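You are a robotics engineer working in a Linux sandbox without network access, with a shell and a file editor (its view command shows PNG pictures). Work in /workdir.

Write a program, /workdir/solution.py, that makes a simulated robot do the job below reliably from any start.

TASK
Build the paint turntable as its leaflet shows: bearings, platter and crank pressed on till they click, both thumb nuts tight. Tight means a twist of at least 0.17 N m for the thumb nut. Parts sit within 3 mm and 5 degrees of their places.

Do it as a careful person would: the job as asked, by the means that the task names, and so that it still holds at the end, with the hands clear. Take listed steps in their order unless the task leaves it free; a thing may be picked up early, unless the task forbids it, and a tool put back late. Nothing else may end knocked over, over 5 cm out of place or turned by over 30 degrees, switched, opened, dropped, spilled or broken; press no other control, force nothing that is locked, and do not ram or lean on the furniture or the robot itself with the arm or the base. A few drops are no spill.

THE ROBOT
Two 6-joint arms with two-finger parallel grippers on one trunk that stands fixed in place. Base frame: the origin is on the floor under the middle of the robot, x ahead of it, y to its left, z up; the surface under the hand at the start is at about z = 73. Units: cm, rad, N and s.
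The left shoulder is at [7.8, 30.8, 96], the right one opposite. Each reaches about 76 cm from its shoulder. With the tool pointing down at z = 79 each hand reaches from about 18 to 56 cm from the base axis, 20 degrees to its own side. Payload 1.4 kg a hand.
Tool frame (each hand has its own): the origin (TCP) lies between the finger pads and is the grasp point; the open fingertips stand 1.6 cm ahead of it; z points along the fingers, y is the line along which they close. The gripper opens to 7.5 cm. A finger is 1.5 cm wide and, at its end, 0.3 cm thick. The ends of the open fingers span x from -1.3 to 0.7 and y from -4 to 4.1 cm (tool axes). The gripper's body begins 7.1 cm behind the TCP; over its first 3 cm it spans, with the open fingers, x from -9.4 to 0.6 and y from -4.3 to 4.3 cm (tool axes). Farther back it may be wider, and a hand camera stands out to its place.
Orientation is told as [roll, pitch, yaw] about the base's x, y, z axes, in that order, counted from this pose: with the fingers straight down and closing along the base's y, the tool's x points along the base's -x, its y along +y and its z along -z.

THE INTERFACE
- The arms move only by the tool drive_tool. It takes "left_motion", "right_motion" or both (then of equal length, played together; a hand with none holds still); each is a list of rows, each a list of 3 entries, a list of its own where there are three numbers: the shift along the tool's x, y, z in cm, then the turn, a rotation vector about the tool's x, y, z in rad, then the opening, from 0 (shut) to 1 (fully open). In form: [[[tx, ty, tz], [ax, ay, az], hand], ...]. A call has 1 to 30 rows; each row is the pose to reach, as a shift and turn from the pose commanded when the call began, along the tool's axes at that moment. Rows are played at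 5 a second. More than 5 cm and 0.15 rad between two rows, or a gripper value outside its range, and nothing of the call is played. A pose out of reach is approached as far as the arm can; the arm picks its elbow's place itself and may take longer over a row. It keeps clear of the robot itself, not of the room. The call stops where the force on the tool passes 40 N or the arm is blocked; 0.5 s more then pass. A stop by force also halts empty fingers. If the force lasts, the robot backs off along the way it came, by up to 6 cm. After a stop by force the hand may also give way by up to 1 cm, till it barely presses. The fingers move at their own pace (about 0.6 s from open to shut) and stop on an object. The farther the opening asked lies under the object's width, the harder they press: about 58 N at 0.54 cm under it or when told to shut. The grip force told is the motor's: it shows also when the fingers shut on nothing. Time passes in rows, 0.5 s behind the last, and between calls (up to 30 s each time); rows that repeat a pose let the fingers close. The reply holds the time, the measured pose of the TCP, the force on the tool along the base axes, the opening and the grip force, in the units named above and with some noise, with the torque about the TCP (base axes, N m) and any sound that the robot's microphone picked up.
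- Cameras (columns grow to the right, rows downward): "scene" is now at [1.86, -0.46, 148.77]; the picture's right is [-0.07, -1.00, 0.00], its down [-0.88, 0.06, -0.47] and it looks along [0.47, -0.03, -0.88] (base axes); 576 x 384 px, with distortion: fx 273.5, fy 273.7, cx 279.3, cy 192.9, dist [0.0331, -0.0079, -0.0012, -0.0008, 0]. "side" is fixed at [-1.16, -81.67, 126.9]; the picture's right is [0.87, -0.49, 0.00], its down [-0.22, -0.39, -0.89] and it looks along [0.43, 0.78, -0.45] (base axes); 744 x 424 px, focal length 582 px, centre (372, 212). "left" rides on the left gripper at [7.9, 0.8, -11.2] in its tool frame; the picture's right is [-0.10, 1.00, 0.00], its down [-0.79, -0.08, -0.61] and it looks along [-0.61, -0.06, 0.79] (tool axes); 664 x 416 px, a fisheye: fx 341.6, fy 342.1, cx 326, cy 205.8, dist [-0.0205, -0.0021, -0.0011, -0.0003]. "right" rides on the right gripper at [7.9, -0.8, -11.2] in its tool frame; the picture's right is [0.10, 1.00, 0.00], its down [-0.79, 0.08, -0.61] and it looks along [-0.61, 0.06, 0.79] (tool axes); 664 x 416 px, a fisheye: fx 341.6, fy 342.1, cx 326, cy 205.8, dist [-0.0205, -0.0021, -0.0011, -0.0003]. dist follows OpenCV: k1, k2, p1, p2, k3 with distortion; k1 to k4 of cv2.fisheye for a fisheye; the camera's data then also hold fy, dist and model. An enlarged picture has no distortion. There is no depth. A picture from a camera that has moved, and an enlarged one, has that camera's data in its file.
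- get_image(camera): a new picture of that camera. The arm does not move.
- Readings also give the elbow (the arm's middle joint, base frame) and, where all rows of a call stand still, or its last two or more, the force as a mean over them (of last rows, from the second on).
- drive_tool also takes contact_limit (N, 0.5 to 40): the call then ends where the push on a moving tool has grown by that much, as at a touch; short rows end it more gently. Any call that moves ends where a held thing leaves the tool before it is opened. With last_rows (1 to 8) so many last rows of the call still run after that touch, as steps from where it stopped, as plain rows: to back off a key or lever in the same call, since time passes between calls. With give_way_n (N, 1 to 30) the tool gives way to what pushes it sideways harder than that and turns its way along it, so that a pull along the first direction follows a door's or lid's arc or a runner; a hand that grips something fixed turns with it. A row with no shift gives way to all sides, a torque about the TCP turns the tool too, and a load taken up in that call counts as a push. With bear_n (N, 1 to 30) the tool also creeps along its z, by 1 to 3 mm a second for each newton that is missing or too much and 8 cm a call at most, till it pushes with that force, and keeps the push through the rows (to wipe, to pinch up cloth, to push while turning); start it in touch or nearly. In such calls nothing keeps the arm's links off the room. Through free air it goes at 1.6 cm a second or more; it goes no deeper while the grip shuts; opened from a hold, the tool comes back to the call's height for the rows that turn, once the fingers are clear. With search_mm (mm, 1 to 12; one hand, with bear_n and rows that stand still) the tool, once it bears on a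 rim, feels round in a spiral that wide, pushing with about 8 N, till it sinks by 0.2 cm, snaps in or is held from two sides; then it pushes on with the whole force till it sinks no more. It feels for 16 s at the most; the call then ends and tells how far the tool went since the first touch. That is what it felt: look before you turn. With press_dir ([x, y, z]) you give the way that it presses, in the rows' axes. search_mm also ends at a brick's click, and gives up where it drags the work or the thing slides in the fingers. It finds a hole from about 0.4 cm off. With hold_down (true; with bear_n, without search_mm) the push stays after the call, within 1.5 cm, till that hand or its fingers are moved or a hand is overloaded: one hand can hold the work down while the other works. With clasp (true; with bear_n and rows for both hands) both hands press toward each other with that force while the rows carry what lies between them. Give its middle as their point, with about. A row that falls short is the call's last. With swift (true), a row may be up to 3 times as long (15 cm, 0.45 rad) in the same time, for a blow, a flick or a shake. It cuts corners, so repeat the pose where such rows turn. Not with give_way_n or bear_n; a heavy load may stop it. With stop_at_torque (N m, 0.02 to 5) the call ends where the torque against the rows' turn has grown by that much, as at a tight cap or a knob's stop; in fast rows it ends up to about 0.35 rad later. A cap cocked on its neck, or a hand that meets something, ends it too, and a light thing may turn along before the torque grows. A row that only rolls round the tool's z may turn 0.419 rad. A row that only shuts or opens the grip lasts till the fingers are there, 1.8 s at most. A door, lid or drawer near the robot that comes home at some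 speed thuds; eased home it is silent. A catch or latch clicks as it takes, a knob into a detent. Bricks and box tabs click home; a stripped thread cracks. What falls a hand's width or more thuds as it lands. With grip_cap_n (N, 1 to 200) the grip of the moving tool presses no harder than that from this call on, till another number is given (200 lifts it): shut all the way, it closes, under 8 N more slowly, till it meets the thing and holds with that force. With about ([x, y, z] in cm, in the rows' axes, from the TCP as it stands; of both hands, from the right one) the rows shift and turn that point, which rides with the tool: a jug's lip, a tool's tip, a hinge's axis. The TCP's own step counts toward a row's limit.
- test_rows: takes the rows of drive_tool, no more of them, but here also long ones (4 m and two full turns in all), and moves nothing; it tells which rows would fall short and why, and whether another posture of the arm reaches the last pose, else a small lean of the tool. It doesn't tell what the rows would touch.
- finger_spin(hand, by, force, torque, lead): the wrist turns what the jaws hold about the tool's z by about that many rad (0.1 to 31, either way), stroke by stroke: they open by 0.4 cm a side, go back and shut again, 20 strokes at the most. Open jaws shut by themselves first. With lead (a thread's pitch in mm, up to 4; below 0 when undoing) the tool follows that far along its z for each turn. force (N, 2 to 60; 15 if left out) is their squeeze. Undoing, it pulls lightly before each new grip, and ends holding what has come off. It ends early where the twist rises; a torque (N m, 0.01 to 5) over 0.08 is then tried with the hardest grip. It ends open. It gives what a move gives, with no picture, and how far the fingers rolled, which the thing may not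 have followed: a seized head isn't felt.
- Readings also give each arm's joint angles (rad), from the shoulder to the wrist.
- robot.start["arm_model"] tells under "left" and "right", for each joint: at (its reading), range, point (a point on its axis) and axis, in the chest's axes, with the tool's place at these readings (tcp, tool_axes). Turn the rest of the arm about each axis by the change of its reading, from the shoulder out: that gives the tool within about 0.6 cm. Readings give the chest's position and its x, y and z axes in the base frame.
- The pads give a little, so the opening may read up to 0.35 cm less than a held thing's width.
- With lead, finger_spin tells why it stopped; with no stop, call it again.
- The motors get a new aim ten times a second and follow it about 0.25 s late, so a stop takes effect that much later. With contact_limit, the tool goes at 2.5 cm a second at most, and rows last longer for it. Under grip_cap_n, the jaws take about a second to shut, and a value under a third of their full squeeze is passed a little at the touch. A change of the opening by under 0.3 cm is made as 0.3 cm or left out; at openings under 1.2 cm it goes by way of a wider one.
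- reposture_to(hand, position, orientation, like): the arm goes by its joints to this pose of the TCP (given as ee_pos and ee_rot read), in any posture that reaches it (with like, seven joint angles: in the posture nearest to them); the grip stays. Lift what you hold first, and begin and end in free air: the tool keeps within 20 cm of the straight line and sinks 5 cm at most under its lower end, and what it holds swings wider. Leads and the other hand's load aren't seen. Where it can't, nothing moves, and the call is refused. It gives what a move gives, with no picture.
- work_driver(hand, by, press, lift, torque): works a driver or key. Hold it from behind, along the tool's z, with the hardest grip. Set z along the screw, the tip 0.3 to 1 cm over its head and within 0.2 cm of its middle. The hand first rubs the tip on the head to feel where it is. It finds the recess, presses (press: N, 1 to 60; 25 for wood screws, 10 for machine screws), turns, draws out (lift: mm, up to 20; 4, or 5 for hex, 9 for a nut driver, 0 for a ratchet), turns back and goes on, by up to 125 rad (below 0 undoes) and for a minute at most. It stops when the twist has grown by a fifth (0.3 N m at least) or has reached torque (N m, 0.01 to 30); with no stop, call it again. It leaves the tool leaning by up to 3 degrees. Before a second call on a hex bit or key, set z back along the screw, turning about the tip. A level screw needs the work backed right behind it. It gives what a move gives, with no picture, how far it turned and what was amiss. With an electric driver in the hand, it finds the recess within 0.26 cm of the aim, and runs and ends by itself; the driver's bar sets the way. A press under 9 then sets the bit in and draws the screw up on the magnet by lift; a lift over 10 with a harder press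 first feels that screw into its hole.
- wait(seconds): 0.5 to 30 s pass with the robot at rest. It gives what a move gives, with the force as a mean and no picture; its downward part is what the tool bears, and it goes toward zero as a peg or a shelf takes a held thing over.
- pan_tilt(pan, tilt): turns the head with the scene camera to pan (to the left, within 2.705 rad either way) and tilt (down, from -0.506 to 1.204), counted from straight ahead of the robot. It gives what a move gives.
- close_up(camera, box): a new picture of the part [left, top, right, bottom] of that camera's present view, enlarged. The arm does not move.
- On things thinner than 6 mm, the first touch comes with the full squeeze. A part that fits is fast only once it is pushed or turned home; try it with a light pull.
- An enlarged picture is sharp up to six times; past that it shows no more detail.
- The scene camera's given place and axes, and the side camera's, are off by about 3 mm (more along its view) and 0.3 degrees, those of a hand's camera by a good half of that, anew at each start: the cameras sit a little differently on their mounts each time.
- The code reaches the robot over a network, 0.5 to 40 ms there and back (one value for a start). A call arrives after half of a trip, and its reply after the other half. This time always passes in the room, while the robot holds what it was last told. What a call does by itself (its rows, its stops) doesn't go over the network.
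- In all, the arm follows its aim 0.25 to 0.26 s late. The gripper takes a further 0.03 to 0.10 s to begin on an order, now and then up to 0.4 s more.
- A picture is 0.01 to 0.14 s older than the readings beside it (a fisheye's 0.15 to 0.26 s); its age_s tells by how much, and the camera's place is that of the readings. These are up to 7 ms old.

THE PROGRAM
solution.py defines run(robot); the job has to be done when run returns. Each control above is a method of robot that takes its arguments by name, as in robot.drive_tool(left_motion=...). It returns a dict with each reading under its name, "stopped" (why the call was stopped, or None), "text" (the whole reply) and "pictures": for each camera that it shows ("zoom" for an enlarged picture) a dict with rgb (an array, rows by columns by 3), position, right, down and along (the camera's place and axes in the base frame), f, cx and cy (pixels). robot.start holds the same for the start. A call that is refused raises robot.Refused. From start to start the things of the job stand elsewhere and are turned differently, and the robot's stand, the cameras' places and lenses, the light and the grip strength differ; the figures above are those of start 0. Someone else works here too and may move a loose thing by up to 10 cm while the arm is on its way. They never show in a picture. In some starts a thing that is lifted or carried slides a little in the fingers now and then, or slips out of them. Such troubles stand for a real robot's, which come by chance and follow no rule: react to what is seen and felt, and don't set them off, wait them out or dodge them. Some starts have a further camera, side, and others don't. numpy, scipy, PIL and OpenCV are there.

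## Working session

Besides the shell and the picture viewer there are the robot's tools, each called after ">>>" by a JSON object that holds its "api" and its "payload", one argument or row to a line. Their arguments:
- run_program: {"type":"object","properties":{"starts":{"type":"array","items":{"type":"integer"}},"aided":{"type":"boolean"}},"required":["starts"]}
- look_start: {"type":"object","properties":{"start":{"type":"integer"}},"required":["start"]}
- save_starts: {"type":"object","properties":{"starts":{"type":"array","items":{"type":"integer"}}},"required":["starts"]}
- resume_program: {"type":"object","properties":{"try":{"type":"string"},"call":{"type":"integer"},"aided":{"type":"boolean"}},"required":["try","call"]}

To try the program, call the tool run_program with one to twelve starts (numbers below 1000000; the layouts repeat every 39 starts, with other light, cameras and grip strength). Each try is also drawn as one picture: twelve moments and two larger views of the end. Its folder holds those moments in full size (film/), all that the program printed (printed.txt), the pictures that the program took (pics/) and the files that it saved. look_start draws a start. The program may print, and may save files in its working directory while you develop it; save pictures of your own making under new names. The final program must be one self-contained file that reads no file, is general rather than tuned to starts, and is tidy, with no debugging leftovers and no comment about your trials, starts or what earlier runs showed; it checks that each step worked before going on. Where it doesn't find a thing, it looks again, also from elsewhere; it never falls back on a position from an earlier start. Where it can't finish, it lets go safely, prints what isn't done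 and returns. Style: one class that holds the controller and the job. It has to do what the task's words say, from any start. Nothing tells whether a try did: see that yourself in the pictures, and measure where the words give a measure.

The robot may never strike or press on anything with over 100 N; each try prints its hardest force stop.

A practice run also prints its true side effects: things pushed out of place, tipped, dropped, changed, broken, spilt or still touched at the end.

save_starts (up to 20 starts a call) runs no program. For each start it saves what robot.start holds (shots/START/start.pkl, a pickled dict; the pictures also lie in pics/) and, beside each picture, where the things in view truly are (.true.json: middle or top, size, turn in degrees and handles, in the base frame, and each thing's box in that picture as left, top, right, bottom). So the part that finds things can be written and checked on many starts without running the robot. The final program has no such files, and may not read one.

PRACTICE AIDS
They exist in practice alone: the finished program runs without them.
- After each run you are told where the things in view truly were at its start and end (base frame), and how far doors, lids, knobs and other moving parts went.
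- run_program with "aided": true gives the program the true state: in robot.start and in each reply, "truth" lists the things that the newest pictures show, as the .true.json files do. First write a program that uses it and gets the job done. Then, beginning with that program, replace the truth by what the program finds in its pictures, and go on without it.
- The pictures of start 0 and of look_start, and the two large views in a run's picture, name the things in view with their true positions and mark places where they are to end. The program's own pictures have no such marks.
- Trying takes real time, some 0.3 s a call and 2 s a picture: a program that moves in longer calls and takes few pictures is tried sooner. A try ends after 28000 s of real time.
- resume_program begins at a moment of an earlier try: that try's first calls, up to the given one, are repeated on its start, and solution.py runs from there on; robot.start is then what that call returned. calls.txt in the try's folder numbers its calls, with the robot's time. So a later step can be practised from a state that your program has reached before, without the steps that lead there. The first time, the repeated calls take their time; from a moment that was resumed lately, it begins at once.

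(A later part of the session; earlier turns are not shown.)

```bash
cd /workdir && cat src/40_* src/50_*
```

```text
# ---------------------------------------------------------------- room for the hand

MARGINS = np.array([0, 0.25, 0.5, 0.75, 1.0, 1.5, 2.0, 3.0])
HOVER = 5.5
TILTS = np.array([-25, -16, -8, 0, 8, 16, 24, 32, 40, 46]) * DEG
TIPS = np.array([[x, y, 1.6] for x in (-0.55, 0.62) for y in (-0.5, 0.5)])


def solids_of(parts):
    return [(part.place, part.kind.bulk) for part in parts]


def raised(heights, things):
    """A height map with the (pose, pieces) of things added."""
    heights = heights.copy()
    for place, pieces in things:
        for piece in pieces:
            corners = apply(place, piece)
            cells = cv2.convexHull(np.round((corners[:, 1::-1] - GRID_ORIGIN[::-1]) / CELL * 16).astype(np.int32))
            mask = cv2.fillConvexPoly(np.zeros(GRID_SHAPE, np.uint8), cells, 1, cv2.LINE_8, 4) > 0
            heights[mask] = np.maximum(heights[mask], corners[:, 2].max() - TABLE)
    return heights


def widened(heights):
    """A height map grown by each of the margins; the bare table does not count."""
    heights = np.where(heights > 0, heights, -9).astype(np.float32)
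    return np.dstack([cv2.dilate(heights, disc(margin / CELL)) for margin in MARGINS])


def gaps(obstacles, tools, points):
    """For each tool pose, the distance of each of the hand's points from the obstacles, and its height."""
    points = carried(tools, points)
    heights = points[..., 2] - TABLE
    rows, columns = cell_of(points)
    near = heights < obstacles[rows, columns, -1] + MARGINS[-1]
    above = np.maximum(heights[near][:, None] - obstacles[rows[near], columns[near]], 0)
    distances = np.full(heights.shape, MARGINS[-1])
    distances[near] = np.minimum(np.hypot(above, MARGINS).min(1), MARGINS[-1])
    return distances, heights


def platform_gaps(arm, angles, points):
    """For each set of readings, how much more room the hand has from the robot's platform than the robot demands."""
    beyond = (carried(forward(arm, angles)[0], points) - arm.origin)[..., ::2] - PLATFORM_EDGE
    return (norm(np.maximum(beyond, 0), axis=2) + np.minimum(beyond.max(2), 0) - np.where(points[:, 0] > 2, 1.1, 1.7)).min(1)


def off_table(tools, width):
    """Tool poses raised as far as needed to keep the fingertips off the table."""
    tools = np.array(tools).reshape(-1, 4, 4)
    lowest = (tools[:, 2, :3] @ (TIPS * [1, width, 1]).T).min(1) + tools[:, 2, 3]
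    tools[:, 2, 3] += np.maximum(TABLE + 0.22 - lowest, 0)
    return tools


def rate(arm, tools, opening, obstacles):
    """The cost of each tool pose (infinite if the arm can't take it and rise from it) and its joint angles."""
    costs, angles = np.full(len(tools), np.inf), np.zeros((len(tools), 6))
    wrists = tools[:, :3, 3] - 24 * tools[:, :3, 2] - 4.4 * tools[:, :3, 0]
    chosen = np.flatnonzero((tools[:, 2, 2] < -0.3) & (norm(wrists[:, :2] - arm.points[0, :2], axis=1) < 58))
    if len(chosen):
        angles[chosen], room = solve_joints(arm, tools[chosen], offset=arm.offset)
        chosen, room = chosen[room > 0.05], room[room > 0.05]
    if len(chosen):
        above, room_above = solve_joints(arm, pose(HOVER * UP) @ tools[chosen], angles[chosen], arm.offset)
        points = hand_points(opening)
        spare = np.minimum(platform_gaps(arm, angles[chosen], points[::3]), platform_gaps(arm, above, points[::3]))
        room = np.minimum(np.minimum(room, room_above + 0.03), 0.05 + spare / 5)
        distances, heights = gaps(obstacles, tools[chosen], points)
        distances = np.where(points[:, 2] < 0.6, np.minimum(distances, np.maximum(heights, 0)), distances)
        costs[chosen] = (0.5 * np.exp(-distances / 0.22).sum(1) + 6 * np.exp(-distances.min(1) / 0.3)
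                         + 40 * (distances.min(1) < 0.1) + 4 * np.exp(-room / 0.08) + np.where(room > 0.05, 0, np.inf)
                         + 4 * np.exp((0.5 - above[:, 2]) / 0.2))
    return costs, angles


def grip_pose(kind, place, heading, tilt):
    """The tool's pose in a part's frame, with the pads on the part and the fingertips no lower than it allows."""
    drop = max((TIPS - PAD) @ [np.sin(tilt), 0, np.cos(tilt)])
    return tool_pose((place, 0, kind.hold.floor + drop), heading, tilt) @ pose(-PAD)


def upright_tilt(grips):
    """The tool's tilt at which a part that has this pose in the tool's frame stands most upright."""
    return np.arctan2(-grips[..., 0, 2], -grips[..., 2, 2])


def least_lean(grips):
    """The least lean with which a part in this grip can be set down on the table."""
    tilts = np.clip(upright_tilt(grips), -24 * DEG, 42 * DEG)
    return np.arccos(np.clip(-grips[..., 0, 2] * np.sin(tilts) - grips[..., 2, 2] * np.cos(tilts), -1, 1))


def overturned(part):
    return lean(part.place) > part.kind.hold.settles + 5 * DEG


def standing_grips(part):
    """Tool poses and widths for the grips in which a part is put on its seat."""
    kind = part.kind
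    holds = [grip_pose(kind, place, heading, tilt) for place in kind.hold.places
             for heading in kind.hold.headings or np.arange(24) * 15 * DEG for tilt in TILTS]
    frame = part.place if kind.hold.headings else swung(part.place)
    return [] if overturned(part) else [(frame @ hold, kind.hold.width) for hold in holds]


def lying_grips(part):
    """Tool poses and widths for grips across a part that does not stand, with a level closing line."""
    kind, axes = part.kind, part.place[:3, :3].T
    if lean(part.place) < 12 * DEG:
        return []
    if kind is CRANK:
        spans = [(line, (x, 0, 0.8), width) for line, x, width in zip(axes, (1.23, 0, 0), (4.46, 2, 1.6)) if abs(line[2]) < 0.3]
    elif kind is COVER:
        spans = [(line, (0, 0, 0.4), width) for line, width in zip(axes[1:], (3.2, 0.8)) if abs(line[2]) < 0.3]
    else:
        radii = norm(kind.corners[:, :2], axis=1)
        middle = 0, 0, kind.corners[radii > radii.max() - 0.02, 2].mean()
        lines = ring(1, 0, corners=24)[:12] if abs(axes[2, 2]) > 0.98 else [np.cross(UP, axes[2])]
        spans = [(line, middle, 2 * radii.max()) for line in lines]
    return [(tool_pose(apply(part.place, middle), np.arctan2(line[1], line[0]) + side, tilt) @ pose(0.2 * UP - PAD), width)
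            for line, middle, width in spans for side in (-np.pi / 2, np.pi / 2) for tilt in np.arange(-28, 57, 4) * DEG]


def moved_with(kind, tool, old, new):
    """A tool pose that follows a part from its old pose to its new one, but not a round part's turn about its axis."""
    if kind.hold.headings:
        return new @ inv(old) @ tool
    return pose(new[:3, 3], np.cross(old[:3, 2], new[:3, 2])) @ pose(-old[:3, 3]) @ tool


def squared(kind, grip, pivot):
    """A part's pose in the tool's frame once the pads have centred its pivot and turned it flat against them."""
    if kind.hold.headings:
        across = grip[:3, np.abs(grip[1, :3]).argmax()]
        across = across * np.sign(across[1])
    else:
        across, pivot = np.array([0, 1, 0]) - grip[1, 2] * grip[:3, 2], pivot * UP
    pivot = apply(grip, pivot)
    return pose(pivot * [1, 0, 1], np.cross(across / norm(across), [0, 1, 0])) @ pose(-pivot) @ grip


def opening_for(width):
    return min(width + 1.8, 7.5)


HEAD_POSES = [(-0.12, 1.04), (-0.12, 1.04), (0.1, 1.0), (-0.3, 1.0), (-0.12, 1.12), (-0.12, 0.96), (-0.12, 1.04)]
CROWDED = 45  # a grip that costs more would touch something
STROKE_STEP, STROKE_OPENING = 7.5 * DEG, 3.8
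TIGHT = 0.24  # N m beyond the joints' friction; the leaflet asks for 0.17


class Setback(Exception):
    """A step did not work and may be tried again."""


class Builder:
    """Controls both arms and carries out the job."""

    def __init__(self, robot):
        self.robot, self.clicked = robot, False
        self.arms = [make_arm(name, robot.start) for name in ('right', 'left')]
        self.take_readings(robot.start)
        self.lenses = robot.start['pictures']
        for arm in self.arms:
            arm.mount = inv(self.tool_of(arm)) @ camera_of(self.lenses[arm.name])
        self.base, self.parts, self.fixtures, self.clutter, self.bare = None, [], [], None, None
        self.steps = [SimpleNamespace(kind=kind, seat=pose((x, 0, z)), entry=entry, part=None, fast=False, done=False)
                      for kind, x, z, entry in LEAFLET]

    # ------------------------------------------------------------ moving

    def take_readings(self, reply):
        self.reply = reply
        self.clicked |= 'snap' in reply['text']
        for arm in self.arms:
            turn = Rotation.from_euler('xyz', reply[arm.name + '_ee_rot']) * Rotation.from_rotvec((0, np.pi, 0))
            tool = pose(reply[arm.name + '_ee_pos'] + arm.origin, turn.as_rotvec())
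            arm.read = solve_joints(arm, tool, np.array(reply[arm.name + '_joint angles'])[JOINTS])[0][0]
            arm.width = reply[arm.name + '_grip_width']

    def tool_of(self, arm):
        """Where the tool truly is, by the readings and the calibration."""
        return forward(arm, arm.read + arm.offset)[0]

    def speeds_of(self, arm, point):
        """How a point that rides with the tool shifts and turns with each joint."""
        tool, jacobian = forward(arm, arm.read + arm.offset)
        jacobian[:3] += np.cross(jacobian[3:], point - tool[:3, 3], axis=0)
        return jacobian

    def play(self, arm, aims, opening=None, squeeze=FULL_GRIP):
        """Commands the joint angles of each row in turn."""
        if opening is not None:
            arm.opening = float(np.clip(opening, 0, 7.5))
        options, arm.squeeze = {} if squeeze == arm.squeeze else {'grip_cap_n': squeeze}, squeeze
        for first in range(0, len(aims), 30):
            chunk = np.array(aims[first:first + 30])
            steps = [twist(step) for step in inv(forward(arm, arm.aim)[0]) @ forward(arm, chunk)[0]]
            rows = [[step[:3].tolist(), step[3:].tolist(), arm.opening / 7.5] for step in steps]
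            self.take_readings(self.robot.drive_tool(**{arm.name + '_motion': rows}, **options))
            if self.reply['stopped'] or 'out of reach' in self.reply['text']:
                arm.aim = arm.read.copy()
                raise Setback(f"the {arm.name} arm stopped: {self.reply['stopped'] or 'out of reach'}")
            arm.aim = chunk[-1]

    def paced(self, arm, aims, speed):
        """Rows from the present aim through these aims, easing in and out, with the tool no faster than speed."""
        aims = np.array([arm.aim, *aims])
        tools = forward(arm, aims)[0]
        shifts = norm(np.diff(tools[:, :3, 3], axis=0), axis=1)
        turns = Rotation.from_matrix(tools[1:, :3, :3] @ tools[:-1, :3, :3].transpose(0, 2, 1)).magnitude()
        swings = np.abs(np.diff(aims, axis=0))[:, :5].max(1)
        cost = np.max([shifts / (0.2 * speed), turns / 0.125, swings / (0.009 * speed)], 0)
        cost = np.r_[0, np.cumsum(cost + 1e-9)]
        count = int(cost[-1] + 1) + (cost[-1] > 1.5)
        steps = np.minimum(1, np.minimum(np.arange(1, count + 1), np.arange(count, 0, -1)) / 2)
        marks = np.cumsum(steps) / steps.sum() * cost[-1]
        return list(np.array([np.interp(marks, cost, joint) for joint in aims.T]).T)

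    def follow(self, arm, path, speed, opening=None, free=True):
        """Takes the joints along a path, aiming ahead by what friction and sag hold back; in free air it learns these."""
        way = np.sign(np.gradient(path, axis=0)) * (np.ptp(path, axis=0) > 0.15 * DEG)
        aims = path + arm.sag + way * arm.friction
        self.play(arm, self.paced(arm, aims, speed) + [aims[-1]], opening)
        if free:
            miss = np.clip(path[-1] - arm.read, -DEG, DEG) * (np.abs(path[-1] - path[len(path) // 2]) > 0.5 * DEG)
            arm.sag += 0.4 * miss
            arm.friction += 0.12 * miss * way[-1]

    def path_through(self, arm, tools):
        path, room = solve_joints(arm, tools, arm.read, arm.offset)
        if room[1:].min() < -0.03:
            raise Setback(f'a pose lies beyond the {arm.name} arm')
        return path

    def glide(self, arm, tool, speed=8.0, opening=None, free=True):
        """Moves the tool along a straight line."""
        self.follow(arm, self.path_through(arm, between(self.tool_of(arm), tool, 7)), speed, opening, free)

    def rise(self, arm, height=HOVER, speed=10.0):
        self.glide(arm, lifted(self.tool_of(arm), height), speed, free=False)

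    def settle(self, arm):
        """Waits till the arm stands still."""
        for _ in range(4):
            before = self.tool_of(arm)
            self.take_readings(self.robot.wait(seconds=0.5))
            if norm((self.tool_of(arm) - before)[:3, 3]) < 0.1:
                return

    def relax(self, arm, opening=None, rows=1):
        """Aims at where the arm is, so that it presses on nothing."""
        self.play(arm, self.paced(arm, [arm.read + arm.sag], 12) + [arm.read + arm.sag] * rows, opening)

    def anchor(self, arm):
        """Makes the robot's aim known again after a stop, by sending the arm to where it is."""
        self.settle(arm)
        arm.aim = arm.read.copy()
        self.take_readings(self.robot.reposture_to(
            hand=arm.name, position=self.reply[arm.name + '_ee_pos'], orientation=self.reply[arm.name + '_ee_rot'],
            like=self.reply[arm.name + '_joint angles']))

    def heights(self, without=None):
        """The height map of all that stands on the table."""
        things = [part for part in [self.base, *self.parts] if part is not without and all(part is not arm.held for arm in self.arms)]
        return raised(self.clutter, solids_of(things) + self.fixtures)

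    def obstacles(self, without=None):
        return widened(self.heights(without))

    def parked(self, arm):
        return np.abs(arm.read - PARK).max() < 0.1

    def park(self, arms):
        for arm in arms:
            if not self.parked(arm):
                self.travel(arm, PARK)

    def travel(self, arm, goal, opening=None):
        """Goes by the joints to a pose, arching over what stands in between; the other arm makes room first."""
        if goal is not PARK:
            self.park([other for other in self.arms if other is not arm])
        shares = np.linspace(0, 1, 31)[:, None]
        path = straight = arm.read + shares * (goal - arm.read)
        if self.clutter is not None:
            points, obstacles, best = hand_points(max(arm.width, opening or 0)), self.obstacles(), -np.inf
            if arm.held:
                points = np.vstack([points, apply(arm.grip, skin(arm.held.kind.bulk, 1.0))])
            for lift, fold in ((0, 0), (0.06, 0), (0.12, 0.03), (0.2, 0.05), (0.2, 0.2), (0.32, 0.1), (0.45, 0.3)):
                arch = straight + np.sin(np.pi * shares) ** 0.6 * [0, -lift, fold, 0, 0, 0]
                distances, heights = gaps(obstacles, forward(arm, arch + arm.offset)[0], points)
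                room = np.minimum(np.minimum(distances, heights - 1).min(1), 2.5 + 3 * platform_gaps(arm, arch, points))
                spare = (room - np.minimum(2.5, np.minimum(room[0] + 8 * shares, room[-1] + 8 - 8 * shares)[:, 0]))[1:-1].min()
                if spare > best + 0.05:
                    path, best = arch, spare
                if spare > -0.1:
                    break
        self.follow(arm, path, 20, opening)

    def hover(self, arm, tool, height, guess=None, opening=None):
        """Travels to so high above a tool pose."""
        self.travel(arm, solve_joints(arm, lifted(tool, height), guess, arm.offset)[0][0], opening)

    def nudge(self, arm, point, target, turn=None, lever=1, tolerance=0.03):
        """Brings a point of the tool over a target by short pulses of the wrist, which its friction turns into fine steps.

        Over means on the arc along which the shoulder alone lowers it. turn is a wanted turn about the vertical,
        which counts as a shift at the end of lever.
        """
        first, joints = self.tool_of(arm), [3, 4] if turn is None else [3, 4, 5]
        wanted = before = None
        for _ in range(8):
            tool = self.tool_of(arm)
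            now = apply(tool, point)
            speeds = self.speeds_of(arm, now)
            onto_level = np.c_[np.eye(2), -speeds[:2, 1] / speeds[2, 1]]
            error, effect = onto_level @ (target - now), onto_level @ speeds[:3, joints]
            if turn is not None:
                error = np.r_[error, lever * (turn - twist(tool @ inv(first))[5])]
                effect = np.vstack([effect, lever * speeds[5, joints]])
            if wanted is not None:
                gone = np.linalg.solve(effect, before - error)
                arm.breakaway[joints] += np.clip(np.sign(wanted) * (wanted - gone), -0.15 * DEG, 0.15 * DEG) * (wanted != 0)
                arm.breakaway = np.clip(arm.breakaway, arm.friction, arm.friction + 1.2 * DEG)
            if norm(error) < tolerance:
                return
            wanted, before = np.linalg.solve(effect, error), error
            wanted *= np.abs(wanted) * norm(effect, axis=0) > 0.4 * tolerance
            pulse, centre = np.zeros(6), arm.read + arm.sag
            pulse[joints] = np.sign(wanted) * (arm.breakaway[joints] + np.minimum(np.abs(wanted) / 0.45, 2.2 * DEG))
            lead_in = self.paced(arm, [centre], 12) if np.abs(arm.aim - centre)[:3].max() > 0.4 * DEG else []
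            self.play(arm, lead_in + [centre + pulse, centre + np.pad(wanted, (3, 3 - len(joints)))])

    def pushing(self, arm, point, force):
        """The aim with which the arm, staying where it is, pushes down at a point with this force."""
        deflection = -force * self.speeds_of(arm, point)[2] / STIFFNESS
        return arm.read + arm.sag + deflection + np.clip(deflection, -arm.friction, arm.friction)

    def lower(self, arm, depth, force=0.0):
        """Lowers the tool by the shoulder alone, which leaves the wrist as it was set."""
        speeds = self.speeds_of(arm, self.tool_of(arm)[:3, 3])[2, 1]
        aim = arm.read + arm.sag
        aim[1] += np.sign(-speeds) * arm.friction[1] - depth / speeds - force * speeds / STIFFNESS[1]
        self.play(arm, self.paced(arm, [aim], 3) + [aim])
```

```bash
cd /workdir && cat src/55_* src/60_*
```

```text
    # ------------------------------------------------------------ looking

    def look(self, arm, point, radius):
        """An enlarged picture from the hand's camera of what lies within radius of a point."""
        self.settle(arm)
        lens, camera = self.lenses[arm.name], self.tool_of(arm) @ arm.mount
        ray = apply(inv(camera), point)
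        middle = [lens['cx'], lens['cy']] + lens['f'] * np.arctan2(norm(ray[:2]), ray[2]) * ray[:2] / norm(ray[:2])
        size = np.array(lens['rgb'].shape[1::-1])
        half = int(np.clip(lens['f'] * np.arctan2(radius, norm(ray)), 56, 195))
        middle = np.clip(middle, half, size - half).astype(int)
        reply = self.robot.close_up(camera=arm.name, box=[int(edge) for edge in (*(middle - half), *(middle + half))])
        return make_view(reply['pictures']['zoom'], camera)

    def own_fingers(self, arm):
        return [(self.tool_of(arm), fingers(arm.width))]

    def fitted(self, *kinds):
        return [part for part in self.parts if part.seat is not None and part.kind in (kinds or KIT)]

    def loose(self, *kinds):
        return [part for part in self.parts if part.seat is None and part.kind in (kinds or KIT)]

    def assembly(self, gears=(), without=None):
        """The patches of the base and of what is fitted to it, each with what may hide it; of the gears only these."""
        covered = self.fitted(COVER)
        shown = [(part, each) for part in self.fitted(BEARING, SLEEVE) + list(gears) for each in part.kind.patches[:2]]
        if covered:
            shown += [(covered[0], COVER.patches[0])] + [(gear, SHAFT_ENDS[GEARS.index(gear.kind)]) for gear in self.fitted(*GEARS)]
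        areas = [(part, [apply(part.seat, piece) for piece in each.pieces], each.tone) for part, each in shown if part is not without]
        areas += [(None, each.pieces, each.tone) for each in BASE.patches[:2]]
        for x, post in zip(STUDS, POSTS):
            sleeved = any(sleeve.seat[0, 3] == x for sleeve in self.fitted(SLEEVE))
            areas.append((POSTS, [np.maximum(post, [-np.inf, -np.inf, 2.8 if covered else 2 * sleeved])], ANY))
        solids = [(part, apply(part.seat, piece)) for part in self.fitted() for piece in part.kind.bulk]
        solids += [(POSTS, post) for post in POSTS]
        return [patch(pieces, tone, [solid for part, solid in solids if part is not owner
                                     and solid[:, 2].max() > np.vstack(pieces)[:, 2].min() + (0.1 if owner is None else 0.9)])
                for owner, pieces, tone in areas]

    def set_base(self, place):
        self.base.place = level(place)
        self.base.place[2, 3] = TABLE + 1.6
        for part in self.fitted():
            part.place = self.base.place @ part.seat

    def scene_view(self, pan, tilt):
        """A sharp picture of the table from the head, with both arms out of the way."""
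        self.park(self.arms)
        self.take_readings(self.robot.pan_tilt(pan=pan, tilt=tilt))
        x, y = int(self.lenses['scene']['cx']), int(self.lenses['scene']['cy'])
        boxes = [[x + left, y + top, x + left + 150, y + top + 100] for top in (-97, -3) for left in (-210, -75, 60)]
        return mosaic([self.robot.close_up(camera='scene', box=box)['pictures']['zoom'] for box in boxes])

    def missing(self):
        """The parts of the kit whose places are not known."""
        wanted = list(KIT)
        for part in [self.base] * bool(self.base) + self.parts:
            wanted.remove(part.kind)
        return wanted

    def collect(self, view, tones, on_base=False):
        """Adds the missing parts that a view shows on the table, or on the base as well."""
        work = [part for part in [self.base, *self.fitted()] if part]
        known = solids_of(self.loose() + (self.fitted(*self.missing()) if on_base else work))
        ground = raised(np.zeros(GRID_SHAPE), self.fixtures + solids_of(work) * on_base)
        for part in find_kit(view, tones, self.missing(), known, ground, 0 if self.fixtures else 1.2):
            if part.kind is BASE:
                self.base = part
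                self.set_base(part.place)
            else:
                self.parts.append(part)

    def survey(self, head=HEAD_POSES[0]):
        """Finds the base, the loose parts and the clutter anew."""
        view = self.scene_view(*head)
        tones = against_table(view)
        if self.base:
            turns = [self.base.place @ spin(turn) for turn in np.arange(-10, 11) * 3 * DEG]
            match = fit(view, turns, self.assembly(), 11, [1, 1, 0.1, 0.003, 0.003, 0.04])
            if match.score > BASE.least and norm(apply(match.place, PLATE[0]) - apply(self.base.place, PLATE[0]), axis=1).max() > 1.2:
                self.set_base(match.place)
        self.parts = self.fitted()
        self.collect(view, tones)
        if not self.base:
            raise Setback('the base is not in sight')
        self.clutter, self.bare = clutter_map(view, tones, solids_of([self.base, *self.parts]))

    def view_from_above(self, arm, centre, swing=0.0, tip=0.0):
        """Takes the hand's camera to where it overlooks a point. Returns whether the arm can do that."""
        bearing, ray = np.arctan2(*(centre - arm.points[0])[1::-1]), np.array([-np.sin(0.35), 0, np.cos(0.35)])
        choices = np.array([(distance, tilt, share) for distance in (25, 29, 34, 40, 48)
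                            for tilt in np.arange(6) * 0.15 for share in (1, 0.6, 0.3)])
        tools = np.array([tool_pose(centre, bearing + swing * share, tilt) @ pose(-arm.mount[:3, 3] - distance * ray)
                          for distance, tilt, share in choices])
        angles, room = solve_joints(arm, tools, offset=arm.offset)
        distances, heights = gaps(self.obstacles(), tools, hand_points(7.5))
        costs = choices[:, 0] / 10 + 2 * np.abs(choices[:, 1] - tip) - 2 * choices[:, 2]
        costs[(room < 0.1) | (heights.min(1) < 8.5) | (distances.min(1) < 3)] = np.inf
        if np.isfinite(costs.min()):
            self.travel(arm, angles[costs.argmin()], 7.5)
        return np.isfinite(costs.min())

    def calibrate(self, arm):
        """Finds the camera's seat from the fingers, and the joints' offsets from several views of the base."""
        prior, seen = self.base.place, []
        for swing, tip in ((0, 0), (-0.8, 0.15), (0, 0.55), (0.8, 0.15)):
            if not self.view_from_above(arm, prior[:3, 3], swing, tip):
                continue
            if not seen:
                view, tool = self.look(arm, self.tool_of(arm)[:3, 3], 5.5), self.tool_of(arm)
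                match = fit(view, [tool], [patch(fingers(arm.width), DARK)], 0.6, [0.2, 0.2, 0.2, 0.003, 0.003, 0.003])
                if match.score > 0.35:
                    arm.mount = inv(match.place) @ tool @ arm.mount
            view = self.look(arm, prior[:3, 3], 14)
            turns = (0,) if seen else (0, -0.05, 0.05, -0.1, 0.1)
            match = fit(view, [self.base.place @ spin(turn) for turn in turns], self.assembly(), 4,
                        [2, 2, 2, 0.06, 0.06, 0.06], self.own_fingers(arm))
            if match.score > 0.4:
                seen.append((arm.read.copy(), inv(self.tool_of(arm)) @ match.place))
                arm.offset, place = joint_offsets(arm, seen, prior)
                self.set_base(place)
        if len(seen) < 2:
            raise Setback(f'the {arm.name} camera does not find the base')
        arm.origin += prior[:3, 3] - place[:3, 3]
        self.set_base(pose(prior[:3, 3] - place[:3, 3]) @ place)

    # ------------------------------------------------------------ choosing grips

    def nearly_seated(self, step):
        """The lowest pose in which the hand has to have room around a step's part."""
        return lifted(self.base.place @ step.seat, 0.9 if step.kind is BEARING else 0.3)

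    def seating_costs(self, step, arm, grips, obstacles):
        """For each grip, the cost of the best way to hold the part at its seat."""
        kind, goal = step.kind, self.nearly_seated(step)
        if kind is COVER:
            return rate(arm, goal @ inv(grips), kind.hold.width + 1, obstacles)[0]
        holds = np.array([spin(turn) @ grip_pose(kind, kind.hold.places[0], (kind.hold.headings or [0])[0], tilt)
                          for tilt in TILTS for turn in np.arange(24) * 15 * DEG])
        costs = rate(arm, goal @ holds, kind.hold.width + 1, obstacles)[0].reshape(len(TILTS), -1).min(1)
        return costs[np.abs(upright_tilt(grips)[:, None] - TILTS).argmin(1)]

    def plan(self, part, step=None):
        """The cheapest arm and grip that take a part straight to a step's seat, or else to a spot on the table."""
        best, obstacles = SimpleNamespace(part=part, cost=np.inf), self.obstacles(part)
        options = standing_grips(part) + ([] if step else lying_grips(part))
        for width in {width for _, width in options}:
            tools = np.array([tool for tool, each in options if each == width])
            grips, tools = inv(tools) @ part.place, off_table(tools, opening_for(width))
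            for arm in self.arms:
                costs, angles = rate(arm, tools, opening_for(width), obstacles)
                costs += 0.3 * norm(angles - arm.read, axis=1) + (part.kind is COVER) * np.abs(carried(inv(grips), PAD[None])[:, 0, 0])
                if not step:
                    leans = least_lean(grips)
                    costs += np.where(leans < part.kind.hold.settles, 10 * leans, 16 + 10 * leans * (lean(part.place) > 160 * DEG))
                    costs += (np.arccos(-tools[:, 2, 2]) / 0.6) ** 2
                elif np.isfinite(costs.min()):
                    costs += self.seating_costs(step, arm, grips, obstacles) + (upright_tilt(grips) / 0.3) ** 2
                k = costs.argmin()
                if costs[k] < best.cost:
                    best = SimpleNamespace(part=part, cost=costs[k], arm=arm, tool=tools[k], width=width)
        return best

    # ------------------------------------------------------------ picking up and putting down

    def see_part(self, arm, part, reach):
        """Measures a loose part with the hand's camera."""
        kind, middle = part.kind, apply(part.place, part.kind.middle)
        view = self.look(arm, middle, norm(np.ptp(kind.corners, axis=0)) / 2 + reach)
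        guesses = [part.place]
        if kind in GEARS and reach > 1:
            guesses += [part.place @ spin(kind.period * share) for share in (1 / 3, 2 / 3)]
        free = kind in GEARS + [CRANK] or lean(part.place) > 0.1
        spread = [0.7, 0.7, 0.5, 0.1, 0.1, 0.1] if free else [0.7, 0.7, 0.2, 0.02, 0.02, 0.1]
        nearer = [other for other in self.loose() if other is not part and norm(other.place[:3, 3] - middle) < 8
                  and (apply(other.place, other.kind.middle) - middle) @ (view.camera[:3, 3] - middle) > 0]
        match = fit(view, guesses, kind.patches, reach, spread, self.own_fingers(arm) + solids_of(nearer))
        if match.score < 0.3:
            raise Setback(f'the {kind.name} is not where it was')
        part.place = match.place

    def see_grip(self, arm, view, slack):
        """Measures how the held part sits in the hand; slack, up to 1, is how much of a slide to allow for."""
        tool, kind = self.tool_of(arm), arm.held.kind
        spread = np.array([0.3, 0.1, 0.3, 0.005, 0.05, 0.01] if kind is COVER else [0.3, 0.3, 0.3, 0.06, 0.06, 0.08])
        match = fit(view, [tool @ arm.grip], kind.patches, 0.4 + 0.6 * slack, slack * spread, self.own_fingers(arm))
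        if match.score < 0.2:
            raise Setback(f'the {kind.name} is not seen in the hand')
        arm.grip = inv(tool) @ match.place

    def check_hold(self, arm):
        if abs(arm.width - arm.span) > 0.45:
            raise Setback(f'the {arm.held.kind.name} is not in the fingers')

    def pick(self, plan):
        """Takes a part as planned, corrected by what the hand's camera shows on the way."""
        arm, part, kind, opening = plan.arm, plan.part, plan.part.kind, opening_for(plan.width)
        planned = part.place
        self.hover(arm, plan.tool, HOVER, opening=opening)
        for reach, height in ((2.5, 1.6), (0.6, 0)):
            self.see_part(arm, part, reach)
            tool = off_table(moved_with(kind, plan.tool, planned, part.place), opening)[0]
            if norm((tool - self.tool_of(arm))[:2, 3]) > 0.5:
                self.glide(arm, pose((*(tool - self.tool_of(arm))[:2, 3], 0)) @ self.tool_of(arm))
            self.glide(arm, lifted(tool, height), 5)
        miss = apply(tool, PAD) - apply(self.tool_of(arm), PAD)
        if norm(miss[:2]) > 0.12 or miss[2] < -0.1:
            self.nudge(arm, PAD, apply(tool, PAD), tolerance=0.08)
            miss = apply(tool, PAD) - apply(self.tool_of(arm), PAD)
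            if miss[2] < -0.1:
                self.lower(arm, -miss[2])
        self.relax(arm, 0, 3)
        if abs(arm.width - plan.width) > 0.45:
            self.relax(arm, opening, 3)
            raise Setback(f'the fingers miss the {kind.name}')
        if kind is COVER and not self.fixtures:
            self.fixtures.append((part.place, COVER_REST))
        arm.held, arm.span, arm.grip = part, plan.width, squared(kind, inv(self.tool_of(arm)) @ part.place, apply(inv(planned) @ plan.tool, PAD))
        self.rise(arm)
        self.check_hold(arm)
        middle = apply(self.tool_of(arm) @ arm.grip, kind.middle)
        self.see_grip(arm, self.look(arm, middle, norm(np.ptp(kind.corners, axis=0)) / 2 + 0.4), 1)

    def let_go(self, arm):
        self.relax(arm)
        self.relax(arm, arm.width + 1, 2)
        part, arm.held = arm.held, None
        part.place = self.tool_of(arm) @ arm.grip

    def put_down_poses(self, arm, away):
        """Tool poses that set the held part on free spots, and their costs; away rules out the spot that it came from.

        It is set upright if the grip allows that, on its side if it was upside down, and else as it lay.
        """
        part, kind, tool, heights = arm.held, arm.held.kind, self.tool_of(arm), self.heights()
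        taken = raised(np.maximum(heights, ~self.bare), solids_of([part]) * away)
        room = cv2.distanceTransform((taken == 0).astype(np.uint8), cv2.DIST_L2, 5) * CELL
        spots = GRID[::10, ::10][((room > 2.8) & (np.abs(GRID - [41, -5]) < [20, 40]).all(2))[::10, ::10]]
        spots = spots[np.argsort(norm(spots - (tool + self.base.place)[:2, 3] / 2, axis=1))[:70]]
        tilts = np.unique(np.clip(upright_tilt(arm.grip) / DEG, [-8, -20, -26, -34, -44], [24, 36, 43, 50, 58])) * DEG
        turns = [tool_pose((0, 0, 0), 0, tilt) for tilt in tilts] + [pose(turn=twist(part.place @ inv(arm.grip))[3:])]
        leans = np.array([lean(turn @ arm.grip) for turn in turns])
        tipping = np.where(leans < kind.hold.settles + 2 * DEG, 12 * leans,
                           20 + 40 * np.abs(leans - (88 * DEG if lean(part.place) > 160 * DEG else lean(part.place))))
        turns = np.array([spin(yaw) @ turn for turn in turns for yaw in np.arange(18) * 20 * DEG])
        tools = np.tile(turns, (len(spots), 1, 1, 1))
        tools[..., :2, 3] = spots[:, None] - (turns @ arm.grip @ pose(kind.middle))[:, :2, 3]
        tools[..., 2, 3] = [TABLE - apply(turn @ arm.grip, kind.corners)[:, 2].min() for turn in turns]
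        clear = off_table(tools, arm.span + 1)
        around = room[cell_of(carried(clear, apply(arm.grip, skin(kind.bulk, 1.5))))].min(1)
        costs = (10 * (clear[:, 2, 3] - tools[..., 2, 3].ravel()) + np.tile(np.repeat(tipping, 18), len(spots))
                 + 8 * np.exp(-around / 1.5) + 0.1 * norm(clear[:, :2, 3] - tool[:2, 3], axis=1))
        chosen = (around > 1) & (costs < 36)
        return clear[chosen], costs[chosen] + rate(arm, clear[chosen], arm.span + 1, widened(heights))[0]

    def plan_put_down(self, arm, step):
        """The tool's pose that sets the held part down where it is handy for a step, if there is one."""
        kind, tried, best = arm.held.kind, [], (np.inf, None)
        tools, costs = self.put_down_poses(arm, step is None)
        for k in np.argsort(costs):
            if costs[k] > best[0] - 3 or len(tried) > 30 or np.isinf(costs[k]):
                break
            part = SimpleNamespace(kind=kind, place=tools[k] @ arm.grip)
            if not overturned(part):
                part.place = pose((*part.place[:2, 3], TABLE)) @ spin(heading(inv(swung(part.place)) @ part.place))
            marks = apply(part.place, [[6 * (kind in (COVER, CRANK)), 0, 0], [0, 0, 6]])
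            if all(norm(marks - others, axis=1).max() > 5 for others in tried):
                tried.append(marks)
                onward = self.plan(part, None if overturned(part) else step).cost if step else 0
                best = min(best, (costs[k] + min(onward, 100), k))
        if best[1] is None:
            raise Setback(f'there is no room for the {kind.name}')
        return tools[best[1]]

    def put_down(self, arm, step=None):
        tool = self.plan_put_down(arm, step)
        self.hover(arm, tool, 4)
        self.glide(arm, lifted(tool, 0.5), 5)
        self.lower(arm, (self.tool_of(arm) - tool)[2, 3] + 0.2, 1)
        self.let_go(arm)
        self.relax(arm, opening_for(arm.span) + 0.6, 2)
        self.rise(arm, speed=6)

    # ------------------------------------------------------------ getting hold of the next part

    def set_aside(self, parts, step=None):
        """Sets the handiest of these parts down on a free spot, or first a neighbour that leaves no room for the hand."""
        plan = min((self.plan(part) for part in parts), key=lambda plan: plan.cost)
        if plan.cost > CROWDED:
            others = [self.plan(other) for other in self.loose()
                      if other is not plan.part and norm((other.place - plan.part.place)[:2, 3]) < 7]
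            others = [other for other in others if other.cost < CROWDED]
            if others:
                plan, step = min(others, key=lambda other: norm((other.part.place - plan.part.place)[:2, 3])), None
        if plan.cost > 2 * CROWDED:
            raise Setback(f'the {plan.part.kind.name} is out of reach')
        self.pick(plan)
        self.put_down(plan.arm, step)
        self.survey()
        return plan.part.kind

    def search(self, kind):
        """Looks for a part from above with the hands' cameras, and then under the parts that could hide it."""
        for x, y in ((36, -22), (58, -22), (58, 12), (36, 12)):
            arm = self.arms[y > 0]
            if not self.loose(kind) and self.view_from_above(arm, np.array([x, y, TABLE])):
                view = self.look(arm, [x, y, TABLE], 30)
                for on_base in (False, True):
                    self.collect(view, against_table(view), on_base)
        suspects = [*GEARS, PLATTER]
        while not self.loose(kind):
            parts = [part for part in self.loose() if part.kind in suspects and self.clutter[cell_of(part.place[:3, 3])] == 0]
            if not parts:
                raise Setback(f'no {kind.name} is in sight')
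            suspects.remove(self.set_aside([part for part in parts if part.kind in GEARS] or parts))

    def fetch(self, step):
        """Takes a part for a step in a grip that reaches its seat, and returns the arm that has it."""
        for _ in range(6):
            if not self.loose(step.kind):
                self.search(step.kind)
            plan = min((self.plan(part, step) for part in self.loose(step.kind)), key=lambda plan: plan.cost)
            if plan.cost < 30:
                self.pick(plan)
                return plan.arm
            self.set_aside(self.loose(step.kind), step)
        raise Setback(f'no grip takes the {step.kind.name} to its place')
```

```bash
cd /workdir && cat src/65_* src/70_* src/75_* src/80_* src/90_*
```

```text
    # ------------------------------------------------------------ putting in place

    def see_base(self, arm, view, guess, reach, spread, without=None):
        """Measures the base, and how the gears on it are turned."""
        tool = self.tool_of(arm)
        blockers = self.own_fingers(arm) + ([(tool @ arm.grip, arm.held.kind.bulk)] if arm.held else [])
        match, gears = fit(view, [guess], self.assembly((), without), reach, spread, blockers), []
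        for gear in [] if self.fitted(COVER) else self.fitted(*GEARS):
            if gear is without or norm(gear.place[:2, 3] - tool[:2, 3]) > 9:
                continue
            turns = [match.place @ gear.seat @ spin(gear.kind.period * share) for share in (0, 0.25, 0.5, 0.75)]
            teeth = fit(view, turns, gear.kind.patches, 0.4, [0.2, 0.2, 0.05, 0.01, 0.01, 0.1], blockers)
            if teeth.score > 0.3 and teeth.count > 50:
                gear.seat = pose(gear.seat[:3, 3]) @ spin(heading(inv(match.place) @ teeth.place))
                gears.append(gear)
        if gears:
            match = fit(view, [match.place], self.assembly(gears, without), 0.4, spread, blockers)
        if match.score < 0.25:
            raise Setback('the base is not where it was')
        self.set_base(match.place)
        return match.place

    def look_at_work(self, arm):
        return self.look(arm, apply(self.tool_of(arm), PAD + [1.5, 0, 1]), 12 if arm.held and arm.held.kind is COVER else 7.5)

    def observe(self, arm, base, roughly=False):
        """Measures the held part and the base in one picture. Returns the base's pose and the part's pose on it."""
        self.check_hold(arm)
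        view = self.look_at_work(arm)
        self.see_grip(arm, view, 0.6 if roughly else 0.2)
        reach, spread = (1.5, [0.5, 0.5, 0.3, 0.01, 0.01, 0.02]) if roughly else (0.5, [0.12, 0.12, 0.1, 0.005, 0.005, 0.005])
        base = self.see_base(arm, view, base, reach, spread)
        return base, inv(base) @ self.tool_of(arm) @ arm.grip

    def carry_to(self, arm, step):
        """Brings the held part over its seat, turned as suits the arm and its camera best."""
        kind = step.kind
        turns = [0] if kind is COVER else np.arange(36) * 10 * DEG
        holds = np.array([spin(turn) @ inv(arm.grip) for turn in turns])
        tools = self.nearly_seated(step) @ holds
        costs, angles = rate(arm, tools, kind.hold.width + 1, self.obstacles())
        over = self.base.place @ pose((step.seat[0, 3], 0, step.entry + 2.3)) @ holds
        costs[solve_joints(arm, over, angles, arm.offset)[1] < 0.03] = np.inf
        k = np.argmin(costs + 0.2 * norm(angles - arm.read, axis=1) + 1.5 * (tools[:, :3, 1] @ self.base.place[:3, 1]) ** 2)
        if np.isinf(costs[k]):
            raise Setback(f'the {kind.name} does not reach its place in this grip')
        self.travel(arm, solve_joints(arm, over[k], angles[k], arm.offset)[0][0])

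    def come_beside(self, arm, step):
        """Sets a held gear down beside its neighbour with a tooth facing a gap, so that they can mesh sideways."""
        kind, base = step.kind, self.base.place
        neighbour, = self.fitted(GEARS[GEARS.index(kind) - 1])
        beside = np.array([step.seat[0, 3] + 0.55, 0, step.entry + 0.18])
        for attempt in range(5):
            base, local = self.observe(arm, base, attempt == 0)
            turn = wrap((0.5 - heading(neighbour.seat) / neighbour.kind.period) * kind.period - heading(local), kind.period)
            if (np.abs(local[:3, 3] - beside) < [0.3, 0.15, 0.15]).all() and abs(turn) < 0.06:
                return
            if local[2, 3] > 1.4:
                self.glide(arm, base @ pose(beside + 0.7 * UP) @ spin(heading(local) + turn) @ inv(arm.grip), 4)
            self.glide(arm, base @ pose(beside) @ spin(heading(local) + turn) @ inv(arm.grip), 3, free=False)

    def line_up(self, arm, step):
        """Sets the held part just over the mouth of its seat, by the camera. Returns what was seen there last."""
        kind, base = step.kind, self.base.place
        gap = 0.12 if kind in GEARS[1:] else 0.55 if kind is COVER else 0.35
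        for attempt in range(8):
            base, local = self.observe(arm, base, attempt == 0 and kind not in GEARS[1:])
            now, turn = base @ local, wrap(-heading(local)) if kind is COVER else None
            mouth = base @ pose((step.seat[0, 3], 0, step.entry)) @ spin(heading(local) + (turn or 0))
            arc = self.speeds_of(arm, now[:3, 3])[:3, 1]
            arc /= arc[2]
            above = now[2, 3] - mouth[2, 3]
            miss, turn_miss = norm(mouth[:3, 3] + above * arc - now[:3, 3]), 9 * abs(turn or 0)
            if above < -0.1 and miss < 0.25 and kind in GEARS[1:]:
                break
            if abs(above - gap - 0.1) > 0.3 or miss > 0.45 or turn_miss > 0.3 or lean(local) > (0.02 if kind is COVER else 0.04):
                self.glide(arm, pose(gap * arc) @ mouth @ inv(arm.grip), 4)
                turn = turn and wrap(heading(mouth) - heading(self.tool_of(arm) @ arm.grip))
            elif max(miss, turn_miss) < 0.05 + 0.008 * attempt:
                break
            self.nudge(arm, arm.grip[:3, 3], mouth[:3, 3], turn, 9)
        return base, inv(base) @ self.tool_of(arm) @ arm.grip

    def sink(self, arm, base, step, height):
        """Takes the held part down along its seat's axis."""
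        now = inv(base) @ self.tool_of(arm) @ arm.grip
        goal = base @ pose((step.seat[0, 3], 0, height)) @ spin(0 if step.kind is COVER else heading(now))
        self.glide(arm, goal @ inv(arm.grip), 3, free=False)

    def wiggle(self, arm):
        """Circles the wrist ever wider while the held part bears on a rim, till it drops."""
        top, centre, turns = self.tool_of(arm)[2, 3], arm.aim, np.arange(10) * np.pi / 4
        for radius in (1.4, 2.0, 2.7, 3.4, 4.2):
            self.play(arm, [centre + np.r_[0, 0, 0, np.cos(turn), np.sin(turn), 0] * radius * DEG for turn in turns] + [centre])
            if self.tool_of(arm)[2, 3] < top - 0.2:
                return

    def enter(self, arm, step):
        """Starts the held part on its seat. Returns the base's pose and the part's pose on it."""
        keyed = step.kind in (PLATTER, CRANK)
        for _ in range(5):
            if step.kind in GEARS[1:]:
                self.come_beside(arm, step)
            base, local = self.line_up(arm, step)
            self.lower(arm, max(local[2, 3] - step.entry + 0.1, 0), 1.0)
            for wiggled in (False, True):
                if wiggled:
                    self.wiggle(arm)
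                self.sink(arm, base, step, step.entry - 0.75 - 0.15 * keyed)
                base, local = self.observe(arm, base)
                if local[2, 3] < step.entry - 0.35 - 0.15 * keyed:
                    return base, local
            self.rise(arm, 1.2, 4)
            if keyed:
                part = self.tool_of(arm) @ arm.grip
                self.glide(arm, part @ spin(np.copysign(0.35, arm.read[5] * arm.axes[0, 2])) @ inv(arm.grip), 4)
        raise Setback(f'the {step.kind.name} does not go on')

    def push(self, arm, point, force):
        aim = self.pushing(arm, apply(self.tool_of(arm), point), force)
        self.play(arm, self.paced(arm, [aim], 5) + [aim, aim])

    def push_home(self, arm, point, most):
        """Presses harder and harder through a point of the tool until something clicks."""
        for force in range(9, most + 1, 6):
            if not self.clicked:
                self.push(arm, point, force)
        self.relax(arm)
        self.relax(arm)

    def place(self, arm, step):
        """Puts the held part on its seat and lets go of it."""
        kind, part = step.kind, arm.held
        self.carry_to(arm, step)
        self.clicked = False
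        if kind is BEARING:
            base, local = self.line_up(arm, step)
            self.lower(arm, local[2, 3] + 0.2, 1)
        else:
            base, local = self.enter(arm, step)
        if kind in (PLATTER, CRANK):
            self.push_home(arm, arm.grip[:3, 3], 27)
        elif kind not in (BEARING, NUT):
            self.sink(arm, base, step, step.seat[2, 3] - 0.1)
        self.let_go(arm)
        step.part, part.seat = part, lifted(step.seat, 0.55 * (kind is NUT)) @ spin(0 if kind is COVER else heading(local))
        step.fast = self.clicked if kind in (BEARING, PLATTER, CRANK) else kind is not NUT
        self.set_base(self.base.place)
        self.rise(arm, 2.5)
        self.inspect(arm, step)

    def inspect(self, arm, step):
        """Checks that a part sits at its place, and takes it for loose again if not. Returns the base's pose."""
        kind, part = step.kind, step.part
        view = self.look(arm, apply(part.place, kind.middle), 12 if kind is COVER else 7.5)
        base = self.see_base(arm, view, self.base.place, 0.8, [0.3, 0.3, 0.2, 0.01, 0.01, 0.03], part)
        turns = (0, kind.period / 3, -kind.period / 3) if kind in GEARS else (0, 0.3, -0.3) if kind is CRANK else (0,)
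        match = fit(view, [base @ part.seat @ spin(turn) for turn in turns], kind.patches, 0.5,
                    [0.03, 0.03, 0.4, 0.03, 0.03, 0.1 if len(turns) > 1 else 0.01], self.own_fingers(arm))
        local = inv(base) @ match.place
        allowance = 0.25 if step.fast else step.entry - step.seat[2, 3] - 0.1
        if match.score < 0.25 or abs(local[2, 3] - step.seat[2, 3]) > allowance or lean(local) > 0.1:
            step.part, part.seat, part.place = None, None, match.place
            raise Setback(f'the {kind.name} does not sit at its place')
        part.seat = lifted(step.seat, (local - step.seat)[2, 3] * (kind is NUT)) @ spin(0 if kind is COVER else heading(local))
        return base

    def reach_over(self, part, top):
        """Brings the hand that suits best over a fitted part, with the fingertips toward this height on it."""
        holds = np.array([tool_pose((0, 0, top + 0.6), turn, tilt) @ pose((0, 0, -1.6))
                          for tilt in TILTS[2:] for turn in np.arange(24) * 15 * DEG])
        tools, obstacles, options = part.place @ holds, self.obstacles(), []
        for arm in self.arms:
            costs, angles = rate(arm, tools, 1.6, obstacles)
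            costs += (np.arccos(-tools[:, 2, 2]) / 0.3) ** 2 + 1.5 * norm(angles - arm.read, axis=1)
            options.append((costs.min(), arm, tools[costs.argmin()], angles[costs.argmin()]))
        cost, arm, tool, angles = min(options, key=lambda option: option[0])
        if np.isinf(cost):
            raise Setback(f'the {part.kind.name} is out of reach')
        self.hover(arm, tool, 0.8, angles, 1.6)
        return arm, tool

    def press(self, step):
        """Presses a part that lies on its seat till it clicks, with a fingertip on either side of its middle."""
        part = step.part
        top = part.kind.pieces[0][:, 2].max() + 0.1
        arm, tool = self.reach_over(part, top)
        tip = np.array([np.clip(0.04 - 12 * tool[2, 0], -0.52, 0.6), 0, 1.6])
        for _ in range(3):
            point = apply(self.inspect(arm, step) @ part.seat, [0, 0, top])
            arc = self.speeds_of(arm, point)[:3, 1]
            self.glide(arm, pose(point + 0.35 * arc / arc[2] - apply(tool, tip)) @ tool, 4)
            self.nudge(arm, tip, point, tolerance=0.06)
            self.clicked = False
            self.lower(arm, (apply(self.tool_of(arm), tip) - point)[2] + 0.05, 3)
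            self.push_home(arm, tip, 33)
            step.fast = self.clicked
            self.rise(arm, 1.4)
            if step.fast:
                return
        raise Setback(f'the {part.kind.name} does not click')

    # ------------------------------------------------------------ the thumb nuts

    def plan_strokes(self, step):
        """The arm and the grips, in clockwise order, with which a nut is turned best."""
        obstacles, best = self.obstacles(step.part), SimpleNamespace(cost=np.inf)
        for arm in self.arms:
            for tilt in TILTS[2:]:
                holds = np.array([grip_pose(NUT, 0, -k * STROKE_STEP, tilt) for k in range(48)])
                costs, angles = rate(arm, self.base.place @ step.seat @ holds, STROKE_OPENING, obstacles)
                for count in (21, 17, 13, 9, 7, 5):
                    runs = (np.arange(48)[:, None] + np.arange(count)) % 48
                    totals = costs[runs].max(1) + 60 / count + (tilt / 0.25) ** 2 + 2 * np.abs(angles[runs, 5].mean(1))
                    totals[np.abs(np.diff(angles[runs], axis=1)).max((1, 2)) > 0.4] = np.inf
                    k = totals.argmin()
                    if totals[k] + self.parked(arm) < best.cost:
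                        best = SimpleNamespace(arm=arm, cost=totals[k] + self.parked(arm), holds=holds[runs[k]], angles=angles[runs[k]])
        if np.isinf(best.cost):
            raise Setback('the thumb nut is out of reach')
        return best

    def stroke(self, arm, path, opening, squeeze, force=0.0, speed=14):
        """Shuts or opens the fingers and then turns the hand along a path while it bears down with a force."""
        jacobians = forward(arm, path + arm.offset)[1]
        way = np.sign(np.gradient(path, axis=0)) * (np.ptp(path, axis=0) > 0.15 * DEG)
        aims = path + arm.sag + way * arm.friction - force * jacobians[:, 2] / STIFFNESS
        self.play(arm, [arm.aim] + self.paced(arm, aims, speed), opening, squeeze)

    def twist_on(self, arm, point):
        """The torque in N m that the hand reads against a clockwise turn about the vertical through a point."""
        lever = (self.tool_of(arm)[:3, 3] - point) / 100
        return (self.reply[arm.name + '_wrist_torque'] + np.cross(lever, self.reply[arm.name + '_wrist_force']))[2]

    def tighten(self, arm, path, centre, squeeze):
        """One firm stroke that bears down to keep the base still. Returns the twists read along it."""
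        twists = []
        for first in range(0, len(path) - 2, 3):
            self.stroke(arm, path[first:first + 4], 0, squeeze, 16, 6)
            twists.append(self.twist_on(arm, centre))
        return twists

    def screw_down(self, step):
        """Runs a nut down with light strokes and tightens it with firm ones, in which the pads' slip limits the twist."""
        plan = self.plan_strokes(step)
        arm, part, sweep = plan.arm, step.part, (len(plan.holds) - 1) * STROKE_STEP
        self.hover(arm, self.base.place @ step.seat @ plan.holds[0], 3, plan.angles[0], STROKE_OPENING)
        self.glide(arm, self.inspect(arm, step) @ step.seat @ plan.holds[0], 4)
        idle, heights, squeeze = [], [], 42
        while len(heights) * sweep < 12 * 2 * np.pi:
            seat = self.inspect(arm, step) @ step.seat
            heights.append(part.seat[2, 3] - step.seat[2, 3])
            path = solve_joints(arm, seat @ plan.holds, plan.angles, arm.offset)[0]
            if heights[-1] > 0.13 or not idle:
                self.stroke(arm, path, 0, 8, 2)
                idle.append(self.twist_on(arm, seat[:3, 3]))
            else:
                twists = np.array(self.tighten(arm, path, seat[:3, 3], squeeze)) - np.median(idle)
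                step.fast = twists.max() > TIGHT
                squeeze += 6 * (twists[-1] > 0.1)
                self.relax(arm)
            if step.fast:
                self.relax(arm, STROKE_OPENING, 2)
                self.rise(arm, 2.5)
                return
            self.stroke(arm, path[::-1], STROKE_OPENING, 8)
        raise Setback('the thumb nut does not get tight')

    # ------------------------------------------------------------ the job

    def prepare(self):
        self.survey()
        for arm in self.arms[::-1]:
            self.calibrate(arm)

    def carry_out(self, step):
        if not step.part:
            self.place(self.fetch(step), step)
        if not step.fast:
            self.screw_down(step) if step.kind is NUT else self.press(step)
        for arm in self.arms:
            if not self.parked(arm):
                self.rise(arm, 3)

    def free_hands(self):
        """Lifts the hands off whatever they touch, and sets down what they still hold."""
        for arm in self.arms:
            if self.parked(arm):
                continue
            self.relax(arm, 0 if arm.held else arm.width + 1, 3)
            if arm.width < 0.3:
                arm.held = None
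            lowest = apply(self.tool_of(arm), hand_points(arm.width))[:, 2].min()
            if lowest < TABLE + 8:
                self.rise(arm, min(TABLE + 9 - lowest, HOVER), 5)
            self.anchor(arm)
            if arm.held:
                self.put_down(arm)

    def persist(self, action, *arguments):
        """Carries out an action; after a setback it frees the hands, looks afresh and tries again."""
        for attempt, head in enumerate(HEAD_POSES):
            try:
                if attempt:
                    self.free_hands()
                    self.survey(head)
                action(*arguments)
                return True
            except (Setback, self.robot.Refused) as reason:
                print(f'Setback: {reason}.')
        return False

    def build(self):
        if self.persist(self.prepare):
            for step in self.steps:
                step.done = self.persist(self.carry_out, step)
                if not step.done:
                    break
        for _ in range(3):
            try:
                if not all(step.done for step in self.steps):
                    self.free_hands()
                self.park(self.arms)
                break
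            except (Setback, self.robot.Refused) as reason:
                print(f'Setback: {reason}.')
        undone = [step.kind.name for step in self.steps if not step.done]
        print('Not done: ' + ', '.join(undone) + '.' if undone else 'The turntable is built.')


def run(robot):
    Builder(robot).build()
```

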